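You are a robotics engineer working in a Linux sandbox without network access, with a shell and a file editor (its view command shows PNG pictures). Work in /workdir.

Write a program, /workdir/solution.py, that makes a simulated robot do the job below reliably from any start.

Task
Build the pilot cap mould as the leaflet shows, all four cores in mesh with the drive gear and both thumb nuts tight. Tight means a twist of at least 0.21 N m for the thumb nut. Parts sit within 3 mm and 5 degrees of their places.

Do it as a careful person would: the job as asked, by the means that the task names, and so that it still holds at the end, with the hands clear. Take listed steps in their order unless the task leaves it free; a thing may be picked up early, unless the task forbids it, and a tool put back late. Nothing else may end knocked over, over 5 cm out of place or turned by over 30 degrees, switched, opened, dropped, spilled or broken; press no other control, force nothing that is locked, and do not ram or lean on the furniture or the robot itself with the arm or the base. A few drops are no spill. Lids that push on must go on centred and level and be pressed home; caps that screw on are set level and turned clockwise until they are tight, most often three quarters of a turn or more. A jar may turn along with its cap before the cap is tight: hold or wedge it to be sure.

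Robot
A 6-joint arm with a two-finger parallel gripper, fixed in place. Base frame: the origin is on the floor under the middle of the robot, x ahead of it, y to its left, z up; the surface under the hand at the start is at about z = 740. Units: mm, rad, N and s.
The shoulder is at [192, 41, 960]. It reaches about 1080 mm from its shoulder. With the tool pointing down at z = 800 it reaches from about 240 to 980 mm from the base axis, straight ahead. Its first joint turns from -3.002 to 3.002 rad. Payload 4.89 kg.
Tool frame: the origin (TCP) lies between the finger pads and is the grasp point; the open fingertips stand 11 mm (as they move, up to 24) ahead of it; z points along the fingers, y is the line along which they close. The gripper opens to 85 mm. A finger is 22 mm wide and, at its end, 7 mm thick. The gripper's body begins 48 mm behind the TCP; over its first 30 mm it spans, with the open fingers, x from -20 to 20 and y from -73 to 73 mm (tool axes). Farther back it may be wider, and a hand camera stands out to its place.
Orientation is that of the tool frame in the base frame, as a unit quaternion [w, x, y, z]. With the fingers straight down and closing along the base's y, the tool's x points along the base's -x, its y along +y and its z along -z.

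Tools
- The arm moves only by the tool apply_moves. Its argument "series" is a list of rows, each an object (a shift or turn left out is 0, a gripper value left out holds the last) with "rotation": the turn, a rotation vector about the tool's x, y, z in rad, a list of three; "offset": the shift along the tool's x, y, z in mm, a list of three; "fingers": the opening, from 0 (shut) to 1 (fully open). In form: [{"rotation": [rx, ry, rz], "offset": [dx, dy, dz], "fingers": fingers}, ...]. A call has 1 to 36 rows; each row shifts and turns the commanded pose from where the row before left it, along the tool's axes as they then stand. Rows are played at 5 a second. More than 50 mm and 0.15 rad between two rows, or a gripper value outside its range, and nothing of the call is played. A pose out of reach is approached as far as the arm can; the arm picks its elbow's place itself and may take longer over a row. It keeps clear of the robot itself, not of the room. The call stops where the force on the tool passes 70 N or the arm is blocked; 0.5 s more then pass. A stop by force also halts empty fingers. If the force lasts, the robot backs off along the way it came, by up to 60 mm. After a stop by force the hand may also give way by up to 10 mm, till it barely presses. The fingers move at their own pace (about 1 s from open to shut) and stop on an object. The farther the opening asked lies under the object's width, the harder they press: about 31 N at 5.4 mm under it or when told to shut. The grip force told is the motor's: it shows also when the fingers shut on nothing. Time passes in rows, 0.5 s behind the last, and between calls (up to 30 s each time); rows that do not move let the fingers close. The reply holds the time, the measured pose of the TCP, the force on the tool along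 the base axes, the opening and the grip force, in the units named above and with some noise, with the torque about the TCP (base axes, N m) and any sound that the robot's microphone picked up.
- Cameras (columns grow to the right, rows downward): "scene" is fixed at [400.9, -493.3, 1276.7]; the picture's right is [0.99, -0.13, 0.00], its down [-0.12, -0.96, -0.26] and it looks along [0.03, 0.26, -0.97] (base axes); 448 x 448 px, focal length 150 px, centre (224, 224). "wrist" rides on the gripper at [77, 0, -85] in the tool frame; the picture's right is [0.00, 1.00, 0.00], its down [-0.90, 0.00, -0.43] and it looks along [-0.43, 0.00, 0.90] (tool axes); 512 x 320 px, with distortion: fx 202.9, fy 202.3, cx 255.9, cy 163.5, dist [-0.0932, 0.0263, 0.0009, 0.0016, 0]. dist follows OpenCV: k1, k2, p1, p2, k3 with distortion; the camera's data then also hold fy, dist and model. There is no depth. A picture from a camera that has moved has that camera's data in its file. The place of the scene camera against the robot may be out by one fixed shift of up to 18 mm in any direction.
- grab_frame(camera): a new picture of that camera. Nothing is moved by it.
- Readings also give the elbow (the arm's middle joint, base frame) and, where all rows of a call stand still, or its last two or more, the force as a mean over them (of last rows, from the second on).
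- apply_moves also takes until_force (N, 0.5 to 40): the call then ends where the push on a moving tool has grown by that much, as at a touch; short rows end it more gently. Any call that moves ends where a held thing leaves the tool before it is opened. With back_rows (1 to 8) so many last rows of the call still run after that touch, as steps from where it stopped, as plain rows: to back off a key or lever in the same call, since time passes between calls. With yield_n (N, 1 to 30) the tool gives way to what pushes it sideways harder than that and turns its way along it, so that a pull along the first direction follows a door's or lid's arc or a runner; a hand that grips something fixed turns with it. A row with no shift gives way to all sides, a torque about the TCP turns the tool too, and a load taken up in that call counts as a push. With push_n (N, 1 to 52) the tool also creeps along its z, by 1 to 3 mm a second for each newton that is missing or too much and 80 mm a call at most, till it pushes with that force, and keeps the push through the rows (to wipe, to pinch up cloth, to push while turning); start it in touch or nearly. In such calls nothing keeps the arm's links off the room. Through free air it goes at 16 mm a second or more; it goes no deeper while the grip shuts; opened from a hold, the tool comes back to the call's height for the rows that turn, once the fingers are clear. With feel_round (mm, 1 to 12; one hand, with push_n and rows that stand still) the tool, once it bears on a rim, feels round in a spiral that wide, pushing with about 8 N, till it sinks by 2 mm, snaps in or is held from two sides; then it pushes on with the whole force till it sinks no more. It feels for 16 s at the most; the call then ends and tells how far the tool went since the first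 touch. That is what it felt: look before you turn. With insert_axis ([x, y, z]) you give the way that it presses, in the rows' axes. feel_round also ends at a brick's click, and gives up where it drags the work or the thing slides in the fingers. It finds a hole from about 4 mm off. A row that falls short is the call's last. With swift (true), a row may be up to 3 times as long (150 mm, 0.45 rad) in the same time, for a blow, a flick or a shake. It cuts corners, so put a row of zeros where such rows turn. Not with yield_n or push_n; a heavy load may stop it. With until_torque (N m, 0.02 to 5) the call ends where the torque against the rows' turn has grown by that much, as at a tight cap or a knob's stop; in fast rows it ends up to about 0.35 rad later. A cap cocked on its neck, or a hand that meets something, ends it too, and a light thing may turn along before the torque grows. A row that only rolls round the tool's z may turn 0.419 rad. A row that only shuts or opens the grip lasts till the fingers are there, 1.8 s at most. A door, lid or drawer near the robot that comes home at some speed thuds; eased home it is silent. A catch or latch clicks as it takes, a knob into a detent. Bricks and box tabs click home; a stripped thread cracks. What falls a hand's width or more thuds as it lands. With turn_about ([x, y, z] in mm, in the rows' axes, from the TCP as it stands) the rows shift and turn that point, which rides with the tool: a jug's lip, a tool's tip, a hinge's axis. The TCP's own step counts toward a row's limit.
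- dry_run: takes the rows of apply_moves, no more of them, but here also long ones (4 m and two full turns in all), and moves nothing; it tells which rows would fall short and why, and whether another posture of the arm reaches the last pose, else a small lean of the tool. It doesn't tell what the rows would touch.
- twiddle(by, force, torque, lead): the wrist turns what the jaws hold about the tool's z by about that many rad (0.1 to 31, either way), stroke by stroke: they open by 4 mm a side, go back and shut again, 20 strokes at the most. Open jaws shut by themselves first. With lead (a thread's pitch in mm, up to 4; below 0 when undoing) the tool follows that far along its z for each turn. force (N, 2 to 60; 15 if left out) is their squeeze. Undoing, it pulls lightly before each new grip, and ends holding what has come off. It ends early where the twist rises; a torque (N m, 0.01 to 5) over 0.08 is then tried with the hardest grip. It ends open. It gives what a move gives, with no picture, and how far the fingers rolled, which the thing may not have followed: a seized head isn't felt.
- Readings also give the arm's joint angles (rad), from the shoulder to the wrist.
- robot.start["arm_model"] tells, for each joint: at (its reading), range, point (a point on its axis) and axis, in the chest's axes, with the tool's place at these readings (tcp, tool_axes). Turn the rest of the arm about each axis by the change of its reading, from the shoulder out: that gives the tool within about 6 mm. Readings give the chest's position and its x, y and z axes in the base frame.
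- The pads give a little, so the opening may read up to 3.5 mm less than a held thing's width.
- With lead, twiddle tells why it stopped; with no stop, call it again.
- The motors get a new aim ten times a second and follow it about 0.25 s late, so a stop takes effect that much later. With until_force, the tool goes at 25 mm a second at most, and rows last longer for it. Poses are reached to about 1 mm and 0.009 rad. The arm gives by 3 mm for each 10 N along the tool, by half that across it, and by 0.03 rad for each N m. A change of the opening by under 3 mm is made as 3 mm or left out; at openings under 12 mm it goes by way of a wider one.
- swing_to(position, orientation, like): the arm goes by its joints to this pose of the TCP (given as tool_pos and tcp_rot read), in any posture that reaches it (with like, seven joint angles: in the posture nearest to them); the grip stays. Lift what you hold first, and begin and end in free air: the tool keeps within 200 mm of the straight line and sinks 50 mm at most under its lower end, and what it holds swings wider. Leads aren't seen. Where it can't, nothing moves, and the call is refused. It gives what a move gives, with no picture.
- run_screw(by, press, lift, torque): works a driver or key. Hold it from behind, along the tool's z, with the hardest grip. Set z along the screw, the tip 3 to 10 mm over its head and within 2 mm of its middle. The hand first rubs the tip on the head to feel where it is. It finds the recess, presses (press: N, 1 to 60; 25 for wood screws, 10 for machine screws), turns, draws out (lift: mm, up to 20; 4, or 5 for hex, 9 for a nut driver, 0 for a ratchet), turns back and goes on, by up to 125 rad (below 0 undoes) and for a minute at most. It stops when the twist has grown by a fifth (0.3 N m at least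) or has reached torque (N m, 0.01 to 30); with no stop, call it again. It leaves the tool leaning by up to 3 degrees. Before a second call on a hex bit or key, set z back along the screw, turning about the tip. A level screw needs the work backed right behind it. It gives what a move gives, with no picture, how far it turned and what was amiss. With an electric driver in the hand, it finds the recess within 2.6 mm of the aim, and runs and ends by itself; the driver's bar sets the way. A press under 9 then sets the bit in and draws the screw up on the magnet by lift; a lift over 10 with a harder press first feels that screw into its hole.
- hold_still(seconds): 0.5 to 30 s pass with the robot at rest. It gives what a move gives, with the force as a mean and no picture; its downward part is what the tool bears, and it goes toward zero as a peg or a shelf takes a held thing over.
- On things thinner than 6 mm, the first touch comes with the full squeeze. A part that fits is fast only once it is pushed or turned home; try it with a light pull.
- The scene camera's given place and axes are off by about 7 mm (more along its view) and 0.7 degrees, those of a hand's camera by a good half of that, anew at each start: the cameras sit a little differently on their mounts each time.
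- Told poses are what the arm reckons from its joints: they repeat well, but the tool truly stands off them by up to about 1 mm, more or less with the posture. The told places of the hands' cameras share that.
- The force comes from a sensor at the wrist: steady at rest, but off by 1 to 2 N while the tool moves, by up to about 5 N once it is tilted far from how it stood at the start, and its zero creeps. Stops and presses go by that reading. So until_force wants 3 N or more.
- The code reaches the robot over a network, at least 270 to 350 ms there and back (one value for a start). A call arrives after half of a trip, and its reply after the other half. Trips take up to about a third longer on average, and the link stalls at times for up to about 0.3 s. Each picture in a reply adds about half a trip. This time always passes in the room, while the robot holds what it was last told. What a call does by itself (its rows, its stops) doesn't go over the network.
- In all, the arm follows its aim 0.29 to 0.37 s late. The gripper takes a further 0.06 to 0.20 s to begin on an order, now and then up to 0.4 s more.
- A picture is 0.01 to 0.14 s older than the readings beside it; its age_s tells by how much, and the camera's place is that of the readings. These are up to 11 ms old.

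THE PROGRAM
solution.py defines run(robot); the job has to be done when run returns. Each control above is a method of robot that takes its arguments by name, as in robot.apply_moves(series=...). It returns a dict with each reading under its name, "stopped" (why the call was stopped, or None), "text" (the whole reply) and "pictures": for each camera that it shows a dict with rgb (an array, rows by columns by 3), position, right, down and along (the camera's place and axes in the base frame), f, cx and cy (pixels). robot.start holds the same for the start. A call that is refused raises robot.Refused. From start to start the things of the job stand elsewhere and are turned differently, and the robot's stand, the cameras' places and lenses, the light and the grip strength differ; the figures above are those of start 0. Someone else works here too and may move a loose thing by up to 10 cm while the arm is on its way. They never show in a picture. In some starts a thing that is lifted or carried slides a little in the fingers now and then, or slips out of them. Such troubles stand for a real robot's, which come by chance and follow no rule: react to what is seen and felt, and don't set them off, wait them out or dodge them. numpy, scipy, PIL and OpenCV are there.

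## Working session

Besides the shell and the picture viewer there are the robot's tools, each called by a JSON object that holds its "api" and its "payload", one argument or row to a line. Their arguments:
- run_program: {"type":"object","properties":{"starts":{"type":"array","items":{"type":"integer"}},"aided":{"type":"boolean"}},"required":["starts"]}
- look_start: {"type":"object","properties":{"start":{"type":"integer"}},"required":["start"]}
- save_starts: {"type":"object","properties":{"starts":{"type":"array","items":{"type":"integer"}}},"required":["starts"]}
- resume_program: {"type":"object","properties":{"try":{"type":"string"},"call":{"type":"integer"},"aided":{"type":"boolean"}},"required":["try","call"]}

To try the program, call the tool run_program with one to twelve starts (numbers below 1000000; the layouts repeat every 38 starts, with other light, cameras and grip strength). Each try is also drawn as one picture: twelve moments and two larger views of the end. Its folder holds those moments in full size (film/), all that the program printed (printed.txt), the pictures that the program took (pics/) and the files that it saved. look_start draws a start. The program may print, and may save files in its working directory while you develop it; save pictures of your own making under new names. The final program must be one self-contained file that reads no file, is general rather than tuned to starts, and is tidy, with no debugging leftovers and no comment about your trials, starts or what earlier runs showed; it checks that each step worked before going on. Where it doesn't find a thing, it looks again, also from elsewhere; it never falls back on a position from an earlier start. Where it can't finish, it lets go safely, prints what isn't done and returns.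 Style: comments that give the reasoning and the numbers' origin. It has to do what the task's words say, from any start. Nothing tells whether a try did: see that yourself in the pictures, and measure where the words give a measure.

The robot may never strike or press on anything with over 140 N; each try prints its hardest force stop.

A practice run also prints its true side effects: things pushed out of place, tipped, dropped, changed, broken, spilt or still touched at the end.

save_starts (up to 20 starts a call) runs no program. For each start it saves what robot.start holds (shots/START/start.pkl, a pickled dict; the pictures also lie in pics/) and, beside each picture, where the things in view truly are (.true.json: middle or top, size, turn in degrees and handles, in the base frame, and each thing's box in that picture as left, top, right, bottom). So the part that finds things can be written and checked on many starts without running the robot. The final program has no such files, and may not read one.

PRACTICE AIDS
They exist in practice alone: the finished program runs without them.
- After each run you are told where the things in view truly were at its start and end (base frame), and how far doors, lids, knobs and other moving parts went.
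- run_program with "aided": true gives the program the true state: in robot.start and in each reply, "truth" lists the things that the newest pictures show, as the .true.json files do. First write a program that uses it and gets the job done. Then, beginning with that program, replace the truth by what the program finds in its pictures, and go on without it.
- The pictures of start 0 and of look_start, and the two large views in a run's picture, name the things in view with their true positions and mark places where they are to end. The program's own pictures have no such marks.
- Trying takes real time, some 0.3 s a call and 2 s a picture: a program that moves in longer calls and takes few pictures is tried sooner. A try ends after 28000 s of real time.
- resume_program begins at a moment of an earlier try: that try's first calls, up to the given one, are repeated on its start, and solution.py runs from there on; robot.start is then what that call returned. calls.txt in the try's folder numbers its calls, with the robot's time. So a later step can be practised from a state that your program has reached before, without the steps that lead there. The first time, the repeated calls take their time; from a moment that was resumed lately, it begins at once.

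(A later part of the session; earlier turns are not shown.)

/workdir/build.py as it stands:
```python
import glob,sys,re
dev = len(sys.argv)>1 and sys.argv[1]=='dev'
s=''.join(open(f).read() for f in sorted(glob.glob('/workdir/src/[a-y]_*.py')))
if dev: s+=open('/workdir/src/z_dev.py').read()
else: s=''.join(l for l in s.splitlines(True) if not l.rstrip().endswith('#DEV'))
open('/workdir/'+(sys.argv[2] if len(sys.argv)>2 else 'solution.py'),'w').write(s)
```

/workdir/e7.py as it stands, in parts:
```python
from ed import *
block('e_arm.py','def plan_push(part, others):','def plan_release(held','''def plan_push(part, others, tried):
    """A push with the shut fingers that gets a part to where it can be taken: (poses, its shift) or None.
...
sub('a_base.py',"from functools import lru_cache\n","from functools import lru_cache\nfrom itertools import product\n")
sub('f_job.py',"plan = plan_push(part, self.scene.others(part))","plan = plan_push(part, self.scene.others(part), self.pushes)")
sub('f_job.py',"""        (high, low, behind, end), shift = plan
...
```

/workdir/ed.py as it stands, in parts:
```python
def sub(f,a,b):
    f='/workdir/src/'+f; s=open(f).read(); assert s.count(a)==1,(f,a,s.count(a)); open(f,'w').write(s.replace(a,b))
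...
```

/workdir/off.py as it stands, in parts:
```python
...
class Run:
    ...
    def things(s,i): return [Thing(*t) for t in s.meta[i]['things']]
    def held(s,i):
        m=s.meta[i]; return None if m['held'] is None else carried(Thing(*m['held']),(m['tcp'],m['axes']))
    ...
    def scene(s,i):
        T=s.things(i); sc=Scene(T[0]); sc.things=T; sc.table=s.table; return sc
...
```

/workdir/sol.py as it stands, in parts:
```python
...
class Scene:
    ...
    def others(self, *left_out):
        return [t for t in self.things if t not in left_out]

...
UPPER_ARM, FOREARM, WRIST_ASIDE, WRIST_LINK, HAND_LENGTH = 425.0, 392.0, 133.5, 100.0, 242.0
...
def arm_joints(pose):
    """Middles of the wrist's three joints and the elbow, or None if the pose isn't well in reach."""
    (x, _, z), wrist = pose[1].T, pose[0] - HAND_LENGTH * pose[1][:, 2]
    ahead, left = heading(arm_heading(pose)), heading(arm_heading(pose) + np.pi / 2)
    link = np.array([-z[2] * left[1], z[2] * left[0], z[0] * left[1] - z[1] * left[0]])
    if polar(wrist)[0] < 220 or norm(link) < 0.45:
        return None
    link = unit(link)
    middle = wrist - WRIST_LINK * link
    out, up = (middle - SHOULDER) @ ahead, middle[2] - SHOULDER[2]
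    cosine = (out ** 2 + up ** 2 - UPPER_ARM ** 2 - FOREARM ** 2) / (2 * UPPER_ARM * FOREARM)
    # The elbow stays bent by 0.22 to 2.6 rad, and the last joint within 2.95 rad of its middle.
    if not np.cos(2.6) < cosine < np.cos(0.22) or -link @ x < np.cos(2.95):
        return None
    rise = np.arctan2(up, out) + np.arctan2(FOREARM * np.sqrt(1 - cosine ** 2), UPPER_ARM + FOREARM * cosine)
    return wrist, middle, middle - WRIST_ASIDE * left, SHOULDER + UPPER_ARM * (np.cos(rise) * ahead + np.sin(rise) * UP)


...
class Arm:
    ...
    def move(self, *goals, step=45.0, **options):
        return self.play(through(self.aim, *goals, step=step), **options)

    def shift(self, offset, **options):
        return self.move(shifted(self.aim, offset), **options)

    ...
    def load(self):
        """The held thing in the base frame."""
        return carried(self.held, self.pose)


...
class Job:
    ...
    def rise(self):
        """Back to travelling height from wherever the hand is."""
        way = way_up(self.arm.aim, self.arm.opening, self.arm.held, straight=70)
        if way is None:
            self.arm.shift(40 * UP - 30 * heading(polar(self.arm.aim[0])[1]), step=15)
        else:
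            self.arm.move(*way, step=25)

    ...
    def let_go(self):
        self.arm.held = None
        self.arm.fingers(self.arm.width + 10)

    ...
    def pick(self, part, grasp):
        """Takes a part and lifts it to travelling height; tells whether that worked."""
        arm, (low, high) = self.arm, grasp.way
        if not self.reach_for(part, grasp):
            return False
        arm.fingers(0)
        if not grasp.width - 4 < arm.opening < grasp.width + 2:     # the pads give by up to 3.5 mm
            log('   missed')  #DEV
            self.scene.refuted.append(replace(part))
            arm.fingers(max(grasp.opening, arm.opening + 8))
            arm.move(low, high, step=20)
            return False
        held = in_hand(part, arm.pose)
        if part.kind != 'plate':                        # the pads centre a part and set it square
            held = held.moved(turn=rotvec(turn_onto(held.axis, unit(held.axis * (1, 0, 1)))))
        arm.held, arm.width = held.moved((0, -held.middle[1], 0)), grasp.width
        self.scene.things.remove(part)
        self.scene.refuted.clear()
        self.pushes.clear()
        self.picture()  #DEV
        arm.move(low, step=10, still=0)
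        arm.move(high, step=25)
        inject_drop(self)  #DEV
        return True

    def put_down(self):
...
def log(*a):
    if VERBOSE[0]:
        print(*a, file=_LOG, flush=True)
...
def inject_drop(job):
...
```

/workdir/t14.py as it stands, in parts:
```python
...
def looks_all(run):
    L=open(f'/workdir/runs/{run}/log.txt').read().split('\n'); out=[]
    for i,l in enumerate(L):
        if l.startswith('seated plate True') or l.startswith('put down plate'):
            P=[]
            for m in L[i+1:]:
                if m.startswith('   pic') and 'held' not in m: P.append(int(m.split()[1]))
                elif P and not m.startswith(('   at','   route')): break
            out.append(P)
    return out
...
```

```bash
cd /workdir; cp -r src src_027; python3 build.py dev sol.py; (time timeout 500 python3 tc.py core pillar spacer nut bush gear) > v/tc_before.txt 2>&1; cat v/tc_before.txt
```

```text
core 100 330/0:52>0 | 330/1:52>0 | 330/3:115>100 74>0 | 620/0:46>0 | 620/1:46>0 | 620/3:46>0 | 800/0:86>0 | 800/1:52>0 | 800/3:52>0 | 950/0:115>100 46>0 | 950/1:74>100 46>0 | 950/3:57>0
core 180 330/0:123>100 74>0 | 620/0:123>100 52>0 | 800/0:123>100 46>0 | 950/0:123>100 46>0
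pillar 90 330/0:86>0 | 330/1:86>0 | 330/3:100>90 86>0 | 620/0:57>0 | 620/1:57>0 | 620/3:57>0 | 800/0:86>90 86>0 | 800/1:86>0 | 800/3:86>0 | 950/0:G! | 950/1:G! | 950/3:86>0
spacer 90 330/0:37>0 | 330/1:37>0 | 330/3:100>90 74>0 | 620/0:37>0 | 620/1:37>0 | 620/3:37>0 | 800/0:86>90 46>0 | 800/1:37>0 | 800/3:52>0 | 950/0:100>90 37>0 | 950/1:86>90 37>0 | 950/3:57>0
nut 90 330/0:46>0 | 330/1:46>0 | 330/3:100>90 74>0 | 620/0:46>0 | 620/1:46>0 | 620/3:52>0 | 800/0:74>0 | 800/1:46>0 | 800/3:46>0 | 950/0:115>90 46>0 | 950/1:74>90 46>0 | 950/3:74>0
nut 180 330/0:123>90 57>0 | 620/0:123>90 46>0 | 800/0:123>90 46>0 | 950/0:123>90 46>0
bush 78 330/0:37>0 | 330/1:37>0 | 330/3:86>78 52>0 | 620/0:29>0 | 620/1:29>0 | 620/3:29>0 | 800/0:57>0 | 800/1:37>0 | 800/3:37>0 | 950/0:86>78 37>0 | 950/1:74>0 | 950/3:52>0
bush 180 330/0:123>78 46>0 | 620/0:123>78 29>0 | 800/0:123>78 37>0 | 950/0:123>78 37>0
gear 90 330/0:37>0 | 330/1:37>0 | 330/3:86>90 57>0 | 620/0:37>0 | 620/1:37>0 | 620/3:37>0 | 800/0:74>0 | 800/1:37>0 | 800/3:37>0 | 950/0:100>90 37>0 | 950/1:74>0 | 950/3:52>0
gear 137 330/0:86>90 46>0 | 330/1:86>90 46>0 | 330/3:135>90 57>0 | 620/0:86>90 37>0 | 620/1:86>90 37>0 | 620/3:86>90 37>0 | 800/0:115>90 37>0 | 800/1:86>90 37>0 | 800/3:86>90 37>0 | 950/0:149>90 37>0 | 950/1:123>90 37>0 | 950/3:100>90 37>0
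gear 180 330/0:123>90 46>0 | 620/0:123>90 37>0 | 800/0:123>90 37>0 | 950/0:123>90 37>0

real	0m46.222s
user	0m45.840s
sys	0m0.363s
```

```bash
cd /workdir; cat > /tmp/p1.py <<'EOF'
from ed import *
sub('e_arm.py', """    cosine = (out ** 2 + up ** 2 - UPPER_ARM ** 2 - FOREARM ** 2) / (2 * UPPER_ARM * FOREARM)
""", """    if up < 0 and out < 235 - 0.45 * up:                # the robot's own body, as dry_run tells it
        return None
    cosine = (out ** 2 + up ** 2 - UPPER_ARM ** 2 - FOREARM ** 2) / (2 * UPPER_ARM * FOREARM)
""")
sub('f_job.py', """        arm.move(low, step=10, still=0)
        arm.move(high, step=25)
        inject_drop(self)  #DEV
        return True
""", """        if arm.move(low, step=10, still=0, until_force=20):
            arm.move(high, step=25)
            inject_drop(self)  #DEV
            return True
        return self.ease_out()

    def ease_out(self):
        \"\"\"The held part is wedged among others.  Draws it out along its axis, or else lets it be.\"\"\"
        arm, axis = self.arm, self.arm.load.axis
        log('EVENT wedged', arm.held.kind, arm.reply['force'])  #DEV
        free = arm.shift(np.copysign(40, axis[2]) * axis, step=4, until_force=20)
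        if not free:
            self.scene.things.append(arm.load)
            self.let_go()
        self.rise()
        return free
""")
EOF
PYTHONPATH=. python3 /tmp/p1.py; python3 build.py dev sol.py; timeout 500 python3 tc.py core pillar spacer nut bush gear > v/tc_after.txt 2>&1; cat v/tc_after.txt
```

```text
core 100 330/0:52>0 | 330/1:52>0 | 330/3:115>100 86>0 | 620/0:46>0 | 620/1:46>0 | 620/3:46>0 | 800/0:86>0 | 800/1:52>0 | 800/3:52>0 | 950/0:115>100 46>0 | 950/1:74>100 46>0 | 950/3:57>0
core 180 330/0:123>100 74>0 | 620/0:123>100 52>0 | 800/0:123>100 46>0 | 950/0:123>100 46>0
pillar 90 330/0:86>0 | 330/1:86>0 | 330/3:100>90 86>0 | 620/0:57>0 | 620/1:57>0 | 620/3:57>0 | 800/0:86>90 86>0 | 800/1:86>0 | 800/3:86>0 | 950/0:G! | 950/1:G! | 950/3:86>0
spacer 90 330/0:37>0 | 330/1:37>0 | 330/3:100>90 74>0 | 620/0:37>0 | 620/1:37>0 | 620/3:37>0 | 800/0:86>90 46>0 | 800/1:37>0 | 800/3:52>0 | 950/0:100>90 37>0 | 950/1:86>90 37>0 | 950/3:57>0
nut 90 330/0:46>0 | 330/1:46>0 | 330/3:100>90 74>0 | 620/0:46>0 | 620/1:46>0 | 620/3:52>0 | 800/0:74>0 | 800/1:46>0 | 800/3:46>0 | 950/0:115>90 46>0 | 950/1:74>90 46>0 | 950/3:74>0
nut 180 330/0:123>90 74>0 | 620/0:123>90 46>0 | 800/0:123>90 46>0 | 950/0:123>90 46>0
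bush 78 330/0:37>0 | 330/1:37>0 | 330/3:86>78 57>0 | 620/0:29>0 | 620/1:29>0 | 620/3:29>0 | 800/0:57>0 | 800/1:37>0 | 800/3:37>0 | 950/0:86>78 37>0 | 950/1:74>0 | 950/3:52>0
bush 180 330/0:123>78 52>0 | 620/0:123>78 29>0 | 800/0:123>78 37>0 | 950/0:123>78 37>0
gear 90 330/0:37>0 | 330/1:37>0 | 330/3:86>90 74>0 | 620/0:37>0 | 620/1:37>0 | 620/3:37>0 | 800/0:74>0 | 800/1:37>0 | 800/3:37>0 | 950/0:100>90 37>0 | 950/1:74>0 | 950/3:52>0
gear 137 330/0:86>90 52>0 | 330/1:86>90 52>0 | 330/3:135>90 74>0 | 620/0:86>90 37>0 | 620/1:86>90 37>0 | 620/3:86>90 46>0 | 800/0:115>90 37>0 | 800/1:86>90 37>0 | 800/3:86>90 37>0 | 950/0:149>90 37>0 | 950/1:123>90 37>0 | 950/3:100>90 37>0
gear 180 330/0:123>90 52>0 | 620/0:123>90 37>0 | 800/0:123>90 37>0 | 950/0:123>90 37>0
```

```bash
cd /workdir; grep -H DROPPED runs/0{14,15,16,17,18,19,20,22}_start*/log.txt 2>/dev/null | grep -v ' dev$' | sed 's/runs\///; s/\/log.txt//' | cut -c1-170; python3 build.py clean clean.py; python3 lint.py clean.py; wc clean.py
```

```text
014_start2:DROPPED bush [451.  13. 882.] t: 276.1
014_start27:DROPPED bush [ 595. -157.  799.] t: 128.7
014_start27:DROPPED bush [ 770. -229.  800.] t: 165.7
014_start29:DROPPED core [ 719. -223.  804.] t: 578.9
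014_start29:DROPPED pillar [ 650. -118.  841.] t: 923.3
014_start31:DROPPED gear [ 748. -434.  798.] t: 319.1
014_start31:DROPPED core [ 466. -390.  908.] t: 476.2
014_start37:DROPPED bush [770.  94. 881.] t: 299.8
015_start11:DROPPED nut [ 615. -118.  876.] None
015_start11:DROPPED nut [ 437. -259.  793.] stopped in row 5: the held thing left the tool; the commanded pose is now the measured one
015_start20:DROPPED bush [456.  94. 881.] stopped in row 21: the held thing left the tool; the commanded pose is now the measured one
016_start22:DROPPED core [468. 178. 825.] stopped in row 5: the held thing left the tool; the commanded pose is now the measured one
016_start22:DROPPED pillar [697. -25. 842.] stopped in row 5: the held thing left the tool; the commanded pose is now the measured one
016_start30:DROPPED core [763. -98. 900.] stopped in row 4: the held thing left the tool; the commanded pose is now the measured one
016_start30:DROPPED core [816.  44. 908.] stopped in row 5: the held thing left the tool; the commanded pose is now the measured one
016_start30:DROPPED core [815.  44. 909.] stopped in row 5: the held thing left the tool; the commanded pose is now the measured one
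016_start33:DROPPED nut [ 579. -570.  794.] stopped in row 5: the held thing left the tool; the commanded pose is now the measured one
016_start34:DROPPED core [ 790. -302.  826.] stopped in row 5: the held thing left the tool; the commanded pose is now the measured one
016_start36:DROPPED bush [ 644. -228.  883.] stopped in row 9: the held thing left the tool; the commanded pose is now the measured one
016_start36:DROPPED nut [ 550. -408.  876.] stopped in row 5: the held thing left the tool; the commanded pose is now the measured one
016_start36:DROPPED nut [ 598. -256.  876.] stopped in row 7: the held thing left the tool; the commanded pose is now the measured one
019_start38:DROPPED pillar [686. -20. 833.] stopped in row 5: the held thing left the tool; the commanded pose is now the measured one
019_start38:DROPPED plate [ 731. -658.  821.] stopped in row 5: the held thing left the tool; the commanded pose is now the measured one
019_start40:DROPPED bush [450.  13. 883.] stopped in row 5: the held thing left the tool; the commanded pose is now the measured one
019_start40:DROPPED bush [461.  87. 795.] stopped in row 5: the held thing left the tool; the commanded pose is now the measured one
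019_start40:DROPPED nut [ 497. -545.  874.] stopped in row 4: the held thing left the tool; the commanded pose is now the measured one
019_start41:DROPPED core [ 773. -332.  908.] stopped in row 5: the held thing left the tool; the commanded pose is now the measured one
019_start41:DROPPED core [ 694. -278.  890.] stopped in row 3: the held thing left the tool; the commanded pose is now the measured one
019_start41:DROPPED pillar [623. -97. 840.] stopped in row 5: the held thing left the tool; the commanded pose is now the measured one
019_start44:DROPPED bush [ 799. -228.  883.] stopped in row 5: the held thing left the tool; the commanded pose is now the measured one
019_start44:DROPPED nut [ 464. -311.  793.] stopped in row 5: the held thing left the tool; the commanded pose is now the measured one
019_start56:DROPPED core [ 784. -138.  825.] stopped in row 5: the held thing left the tool; the commanded pose is now the measured one
019_start56:DROPPED plate [ 863. -651.  821.] stopped in row 5: the held thing left the tool; the commanded pose is now the measured one
019_start56:DROPPED plate [ 845. -640.  890.] stopped in row 4: the held thing left the tool; the commanded pose is now the measured one
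019_start61:DROPPED core [494. -50. 826.] stopped in row 5: the held thing left the tool; the commanded pose is now the measured one
019_start61:DROPPED nut [ 455. -568.  876.] stopped in row 27: the held thing left the tool; the commanded pose is now the measured one
019_start61:DROPPED nut [ 475. -599.  792.] stopped in row 5: the held thing left the tool; the commanded pose is now the measured one
020_start45:DROPPED spacer [ 677. -437.  797.] stopped in row 5: the held thing left the tool; the commanded pose is now the measured one
020_start46:DROPPED bush [687.   9. 798.] stopped in row 5: the held thing left the tool; the commanded pose is now the measured one
020_start46:DROPPED core [ 545. -282.  908.] stopped in row 6: the held thing left the tool; the commanded pose is now the measured one
020_start46:DROPPED pillar [ 613. -318.  919.] stopped in row 9: the held thing left the tool; the commanded pose is now the measured one
020_start46:DROPPED nut [ 711. -511.  876.] stopped in row 5: the held thing left the tool; the commanded pose is now the measured one
020_start47:DROPPED bush [900.  -4. 799.] stopped in row 5: the held thing left the tool; the commanded pose is now the measured one
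020_start47:DROPPED gear [ 573. -519.  798.] stopped in row 5: the held thing left the tool; the commanded pose is now the measured one
020_start52:DROPPED core [ 746. -309.  897.] stopped in row 4: the held thing left the tool; the commanded pose is now the measured one
020_start52:DROPPED core [508. -93. 825.] stopped in row 5: the held thing left the tool; the commanded pose is now the measured one
022_start102:DROPPED core [783.  -1. 825.] stopped in row 5: the held thing left the tool; the commanded pose is now the measured one
022_start102:DROPPED core [ 572. -154.  908.] stopped in row 9: the held thing left the tool; the commanded pose is now the measured one
022_start113:DROPPED core [ 705. -309.  824.] stopped in row 5: the held thing left the tool; the commanded pose is now the measured one
022_start76:DROPPED core [ 701. -197.  908.] stopped in row 5: the held thing left the tool; the commanded pose is now the measured one
022_start82:DROPPED core [572. 107. 824.] stopped in row 5: the held thing left the tool; the commanded pose is now the measured one
022_start87:DROPPED spacer [ 676. -409.  887.] stopped in row 5: the held thing left the tool; the commanded pose is now the measured one
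unused def run 1933
 1942 12481 97509 clean.py
```

```bash
cd /workdir; cat src/c_sight.py | head -345
```

```text
# ---------------------------------------------------------------- pictures

@lru_cache(None)
def pixel_rays(lens):
    """The unit ray of every pixel, in the camera's axes."""
    height, width, fx, fy, cx, cy, *distortion = lens
    pixels = np.dstack(np.meshgrid(np.arange(width), np.arange(height))).astype(float).reshape(-1, 1, 2)
    flat = cv2.undistortPointsIter(pixels, np.array([[fx, 0, cx], [0, fy, cy], [0, 0, 1]]), np.array(distortion),
                                   None, None, (cv2.TERM_CRITERIA_COUNT, 20, 0)).reshape(height, width, 2)
    rays = np.dstack([flat, np.ones((height, width))])
    return (rays / np.linalg.norm(rays, axis=2, keepdims=True)).astype(np.float32)


def greenish(rgb):
    return (rgb[..., 1] > 1.12 * rgb[..., 0]) & (rgb[..., 1] > 1.03 * rgb[..., 2]) & (rgb[..., 1] > 25)


def table_colour(views):
    pixels = np.concatenate([view.rgb[::4, ::4].reshape(-1, 3) for view in views]).astype(float)
    return np.median(pixels[greenish(pixels)], axis=0)


def colour_classes(rgb, table):
    """Shares of green, warm, blue, dark and light in each pixel.

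    The green table serves as a grey card: scaled so that it reads (90, 125, 100), steel is neutral
    whatever the light.  The limits lie midway between the colours that the materials then have.
    """
    image = cv2.GaussianBlur(rgb.astype(np.float32), (0, 0), 0.6) * np.float32((90, 125, 100) / table)
    (r, g, b), level = cv2.split(image), image.mean(2)
    scale = level + 12                                  # damps the hue of nearly black pixels
    blue = ramp((b - g) / scale, 0.08, 0.24)
    warm = ramp((r - b) / scale, 0.16, 0.36) * ramp((r - g) / scale, -0.2, -0.05)
    green = ramp((g - r) / scale, 0.10, 0.20) * (1 - blue)
    # Dark is judged against the table near by, since the arm shades parts of it.
    near_table = cv2.blur(green * level, (61, 61)) + 0.02 * 95
    lit = ramp(level * (cv2.blur(green, (61, 61)) + 0.02) / near_table, 0.38, 0.60)
    light = np.clip(1 - blue - warm - green, 0, 1)
    return np.dstack([green * lit, warm * lit, blue * lit, 1 - lit, light * lit]).astype(np.float16)


class View:
    """One picture of the hand camera, with the place that it was taken from."""

    def __init__(self, picture, tcp, tool_axes, opening):
        self.rgb = np.asarray(picture['rgb'])
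        self.lens = (*self.rgb.shape[:2], picture['f'], picture.get('fy', picture['f']), picture['cx'],
                     picture['cy'], *picture.get('dist', [0.0] * 5))
        u, _, vt = np.linalg.svd(np.array([picture['right'], picture['down'], picture['along']], float))
        self.told_eye, self.told_axes = np.array(picture['position'], float), u @ vt
        self.tcp, self.tool_axes, self.opening = tcp, tool_axes, opening
        self.correct(np.zeros(6))

    def correct(self, error):
        """Takes the camera's error on its mount: a shift, and a turn in mrad, in its own axes."""
        self.eye = self.told_eye + error[:3] @ self.told_axes
        self.axes = rot(error[3:] / 1000) @ self.told_axes

    def develop(self, error, table):
        """Classes the pixels, and finds those that the gripper leaves free."""
        self.correct(error)
        self.classes = colour_classes(self.rgb, table)
        rays = pixel_rays(self.lens)[::2, ::2]
        eye = ((self.eye - self.tcp) @ self.tool_axes).astype(np.float32)[:, None]
        ray = (rays.reshape(-1, 3) @ (self.axes @ self.tool_axes)).T.astype(np.float32)
        hidden = np.zeros(ray.shape[1], np.uint8)
        for block in gripper_blocks(self.opening):
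            inside, depth = block.hit(eye, ray)
            hidden |= (inside > 0) & (depth > 0)
        hidden = cv2.resize(hidden.reshape(rays.shape[:2]), self.rgb.shape[1::-1], interpolation=cv2.INTER_NEAREST)
        self.free = cv2.dilate(hidden, np.ones((7, 7), np.uint8)) == 0
        return self

    def project(self, points):
        """Pixels of points; far outside the picture for points beside or behind the camera."""
        _, _, fx, fy, cx, cy, k1, k2, p1, p2, k3 = self.lens
        q = (points - self.eye) @ self.axes.T
        depth = np.maximum(q[..., 2], 1.0)
        x, y = np.clip(q[..., 0] / depth, -3, 3), np.clip(q[..., 1] / depth, -3, 3)
        x = np.where(q[..., 2] > 1, x, 3)
        r2 = x * x + y * y
        radial = 1 + r2 * (k1 + r2 * (k2 + r2 * k3))
        return np.stack([fx * (x * radial + 2 * p1 * x * y + p2 * (r2 + 2 * x * x)) + cx,
                         fy * (y * radial + p1 * (r2 + 2 * y * y) + 2 * p2 * x * y) + cy], -1)

    def sample(self, image, points, outside=0):
        """The image's values at a 2-D array of points."""
        return cv2.remap(image, self.project(points).astype(np.float32), None, cv2.INTER_LINEAR,
                         borderValue=outside)

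    def shows(self, point):
        return self.sample(self.free.astype(np.float32), np.reshape(point, (1, 1, 3)))[0, 0] > 0.5

    def on_level(self, pixels, z):
        """Where the rays of whole pixels (column, row) meet a level plane."""
        rays = pixel_rays(self.lens)[pixels[:, 1], pixels[:, 0]] @ self.axes
        return self.eye + rays * ((z - self.eye[2]) / rays[:, 2:])


# A map of the table from above, wide enough for all that the arm can reach.
CELL = 3.0
MAP_X, MAP_Y = np.arange(150, 1300, CELL), np.arange(-1100, 600, CELL)


def map_points(z):
    x, y = np.meshgrid(MAP_X, MAP_Y, indexing='ij')
    return np.dstack([x, y, np.full_like(x, z)])


def map_value(chart, x, y):
    rows = np.clip((x - MAP_X[0]) / CELL + 0.5, 0, len(MAP_X) - 1).astype(int)
    return chart[rows, np.clip((y - MAP_Y[0]) / CELL + 0.5, 0, len(MAP_Y) - 1).astype(int)]


def disc(radius):
    size = 2 * int(round(radius / CELL)) + 1
    return cv2.getStructuringElement(cv2.MORPH_ELLIPSE, (size, size))


def from_above(views, images, points):
    """The images' mean at those points; steep and near views count most."""
    total, weights = 0.0, 1e-4
    for view, image in zip(views, images):
        offset = view.eye - points
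        distance = np.linalg.norm(offset, axis=2)
        weight = view.sample(view.free.astype(np.float32), points) * ramp(offset[..., 2] / distance, 0.45, 0.8)
        weight *= 300 / distance
        values = view.sample(np.float32(image), points)
        total, weights = total + weight[..., None] * np.atleast_3d(values), weights + weight
    return np.squeeze(total / (weights[..., None] + 0.05)), weights


class Sight:
    """The pixels of some views round a point, to be compared with models of things.

    A ray is cast for each pixel.  `value` tells how well its colour agrees with the material that
    it meets among the known things; a further thing is judged by how much agreement it adds.
    """

    def __init__(self, views, centre, radius, things, table, budget=9000):
        chosen = []
        for view in views:
            towards = centre - view.eye
            sine = min(radius / norm(towards), 1.0)
            limit = np.sqrt(1 - sine ** 2) if sine < 1 else -1
            chosen.append((pixel_rays(view.lens) @ np.float32(view.axes @ unit(towards)) > limit) & view.free)
        self.stride = max(1, int(np.ceil(np.sqrt(sum(c.sum() for c in chosen) / budget))))
        lattice = (slice(None, None, self.stride),) * 2
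        self.chosen = [c[lattice] for c in chosen]
        eyes, rays, classes = [], [], []
        for view, c in zip(views, self.chosen):
            rays.append(pixel_rays(view.lens)[lattice][c] @ view.axes)
            eyes.append(np.broadcast_to(view.eye, rays[-1].shape))
            classes.append(view.classes[lattice][c])
        self.eye, self.ray = (np.ascontiguousarray(np.concatenate(v).T, np.float32) for v in (eyes, rays))
        self.agreement = AGREEMENT @ np.float32(np.concatenate(classes).T)
        self.blur = max(1.5, self.stride) / views[0].lens[2]       # width of an edge, as an angle
        self.depth = np.float32((TABLE - 1 - self.eye[2]) / np.minimum(self.ray[2], -0.01))
        ground = (self.eye + self.ray * self.depth).T
        material = np.where(map_value(table, ground[:, 0], ground[:, 1]), MATERIAL['table'], MATERIAL['beyond'])
        for thing in things:
            if thing.kind in ('plate', 'mould', 'holder'):
                near = np.flatnonzero(((ground - thing.middle) ** 2).sum(1) < (thing.reach + 30) ** 2)
                shaded = thing.distance(ground[near]) < (30 if thing.kind == 'plate' else 8)
                material[near[shaded]] = MATERIAL['shade']
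        self.value = self.agreement[material, np.arange(len(material))]
        for thing in things:
            self.add(thing)

    def paint(self, thing, some=slice(None), mirror=0.4):
        """Agreement and depth with that thing in place, and how much of its telling faces shows.

        An upright chrome flank agrees with anything, so it gets only a share of the credit.
        """
        into = np.float32(thing.axes.T)
        eye, ray = into @ (self.eye[:, some] - np.float32(thing.foot)[:, None]), into @ self.ray[:, some]
        value, depth, shown = self.value[some], self.depth[some], 0.0
        lying = float(ramp(np.sin(thing.tilt), 0.15, 0.56))
        looks = {}
        for material in {solid.material for solid in SHAPES[thing.kind]}:
            own = self.agreement[MATERIAL[material], some]
            if material == 'chrome':
                own = value + mirror * (own - value)
            if lying:
                own = own + lying * (self.agreement[MATERIAL[SIDEWAYS.get(material, material)], some] - own)
            looks[material] = own, 0.15 + 0.85 * lying if material == 'chrome' else 1.0
        for solid in SHAPES[thing.kind]:
            inside, t = solid.hit(eye, ray)
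            cover = np.clip(0.5 + inside / (np.maximum(t, 30) * self.blur), 0, 1) * ((t < depth + 0.05) & (t > 0))
            own, weight = looks[solid.material]
            value, shown = value + cover * (own - value), shown + cover * (weight - shown)
            depth = np.where(cover > 0.5, t, depth)
        return value, depth, shown

    def add(self, thing):
        offset = np.float32(thing.middle)[:, None] - self.eye
        some = np.flatnonzero((offset ** 2).sum(0) - (offset * self.ray).sum(0) ** 2 < (thing.reach + 3) ** 2)
        if len(some):
            self.value[some], self.depth[some], _ = self.paint(thing, some, 1.0)

    def gain(self, thing):
        """The agreement that a thing adds, in pixels."""
        return float((self.paint(thing)[0] - self.value).sum()) * self.stride ** 2

    def support(self, thing):
        """The gain as a share of the thing's pixels: near 1 if it is there, 0 or less if not."""
        value, _, shown = self.paint(thing, mirror=0.0)
        return float((value - self.value).sum() / (np.sum(shown) + 30 / self.stride ** 2))

    def merit(self, thing):
        """The gain, less what still disagrees on the thing: a big model over two small parts loses."""
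        value, _, shown = self.paint(thing)
        return float((value - self.value - 0.6 * shown * (1 - value)).sum()) * self.stride ** 2

    def area(self, thing):
        return float(np.sum(self.paint(thing)[2])) * self.stride ** 2

    def fit(self, pose, steps, fine):
        """The best of the things pose(numbers), looked for from zeros on in steps of those sizes.

        A slight pull toward the start holds whatever the pictures leave open.
        """
        steps = np.asarray(steps, float)
        best = minimize(lambda u: 1.5 * u @ u - self.gain(pose(u * steps)), np.zeros(len(steps)), method='Nelder-Mead',
                        options=dict(initial_simplex=np.eye(len(steps) + 1, len(steps), -1), xatol=fine,
                                     fatol=np.inf, maxfev=70 * len(steps)))
        return pose(best.x * steps)

    def slide(self, thing, step=3.0, turn=None, fine=0.03):
        """Fits a thing's place on the table, and its heading too if a step is given for that."""
        if turn is None:
            return self.fit(lambda u: thing.moved((*u, 0)), [step] * 2, fine)
        return self.fit(lambda u: thing.moved((*u[:2], 0), u[2] * UP), [step, step, turn], fine)

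    def fit_free(self, thing, step=3.0, turn=0.08, fine=0.03):
        """Fits a thing's place and attitude freely, but over the table; a round thing has no turn about its axis."""
        count = 3 if thing.kind == 'plate' else 2

        def pose(u):
            moved = thing.moved(u[:3], thing.axes[:, :count] @ u[3:])
            return moved.resting(max(moved.span()[0], TABLE))

        return self.fit(pose, [step] * 3 + [turn] * count, fine)


# ---------------------------------------------------------------- the mould and the camera's error

def dark_holes(view):
    """Middles (x + iy) of the dark round spots on grey, taken to lie in the mould's top."""
    image = cv2.GaussianBlur(view.rgb.astype(np.float32), (0, 0), 0.7)
    round_it = cv2.morphologyEx(image, cv2.MORPH_CLOSE, np.ones((35, 35), np.uint8))
    found = []
    for outline in cv2.findContours(np.uint8(image.sum(2) < 0.6 * round_it.sum(2)), cv2.RETR_LIST,
                                    cv2.CHAIN_APPROX_NONE)[0]:
        if len(outline) < 12:
            continue
        points = view.on_level(outline[:, 0], TABLE + 28)[:, :2]
        middle = (points.max(0) + points.min(0)) / 2
        radii = np.linalg.norm(points - middle, axis=1)
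        colour = round_it[outline[0, 0, 1], outline[0, 0, 0]]
        if 5.5 < radii.mean() < 14 and radii.std() < 0.13 * radii.mean() and colour.max() < 1.6 * colour.min():
            found.append(complex(*middle))
    return np.array(found)


def spot_mould(view):
    """The mould, if five of its six holes show in their pattern."""
    holes, pattern = dark_holes(view), np.array([complex(x, y) for x, y, _ in MOULD_HOLES])
    best, mould = 4.5, None
    for a in holes:
        for b in holes:
            turn = (b - a) / (pattern[1] - pattern[0])
            if abs(abs(turn) - 1) > 0.12:               # the camera's error scales it by up to 5 %
                continue
            for quarter in (1, 1j):
                middle = a - turn * pattern[0]
                miss = np.abs((middle + turn * quarter * pattern)[:, None] - holes).min(1)
                score = np.sum(np.where(miss < 9, 1 - miss / 60, 0))
                if score > best:
                    yaw = wrap(2 * np.angle(turn * quarter)) / 2        # it is the same both ways round
                    foot = np.array([middle.real, middle.imag, TABLE])
                    best, mould = score, Thing('mould', foot, rot(yaw * UP), True)
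    return mould


def hole_rims(view, mould):
    """For each hole that shows well: points of its rim in the model, and the pixels of its edge."""
    level = cv2.GaussianBlur(view.rgb.astype(np.float32).mean(2), (0, 0), 0.6)
    spokes = np.array([heading(a) for a in np.arange(24) * np.pi / 12])
    radii = np.arange(-4.5, 4.6, 0.25)
    for x, y, radius in MOULD_HOLES:
        rim = (x, y, 28) + radius * spokes
        points = mould.point(rim[:, None] + radii[:, None] * spokes[:, None])
        if view.sample(view.free.astype(np.float32), points).min() < 1:
            continue
        profiles = view.sample(level, points)
        half = (np.median(profiles[:, 0]) + np.median(profiles[:, -1])) / 2
        good = (profiles[:, 0] < half) & (profiles[:, -1] > half)
        if good.sum() < 18 or np.median(profiles[:, 0]) > 0.6 * np.median(profiles[:, -1]):
            continue
        edge = np.array([np.interp(half, np.maximum.accumulate(p), radii) for p in profiles[good]])
        yield rim[good], spokes[good], view.project(mould.point(rim[good] + edge[:, None] * spokes[good]))


def calibrate(views, mould):
    """The camera's error on its mount and the mould's place, from the rims of its holes.

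    Seen with the hand turned in several ways, the two can be told apart, so the result holds in
    the arm's own reckoning.  Returns the error, the mould and the number of holes that were used.
    """
    guesses = [spot_mould(view) for view in views]
    pairs = [(v, g) for v, g in zip(views, guesses) if g is not None and apart(g.foot, mould.foot) < 40]
    error, rims = np.zeros(6), []
    for _ in range(2):
        rims = [(view, *rim) for view, guess in pairs
                for rim in hole_rims(view, replace(guess, axes=mould.axes))]
        if len(rims) < 12:
            break

        def misses(u):
            placed, result = mould.moved((u[6], u[7], 0), u[8] / 1000 * UP), [u[:6] / (6, 6, 10, 10, 10, 10)]
            for view, rim, spokes, pixels in rims:
                view.correct(u[:6])
                inner, outer = (view.project(placed.point(rim + k * spokes)) for k in (u[9], u[9] + 1))
                outward = (outer - inner) / np.linalg.norm(outer - inner, axis=1, keepdims=True)
                result.append(((pixels - inner) * outward).sum(1) / 0.5)
            return np.concatenate(result)

        u = least_squares(misses, np.r_[error, np.zeros(4)], loss='soft_l1', x_scale=1.0).x
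        error, mould = u[:6], mould.moved((u[6], u[7], 0), u[8] / 1000 * UP)
        for view in views:
            view.correct(error)
        pairs = [(view, mould) for view in views]
    return error, mould, len(rims)
```

```bash
cd /workdir; python3 build.py clean; grep -c DEV solution.py; grep -n "truth\|open(\|pickle" solution.py; cp -r src src_028; cp solution.py v/solution_028.py
```

```text
0
```

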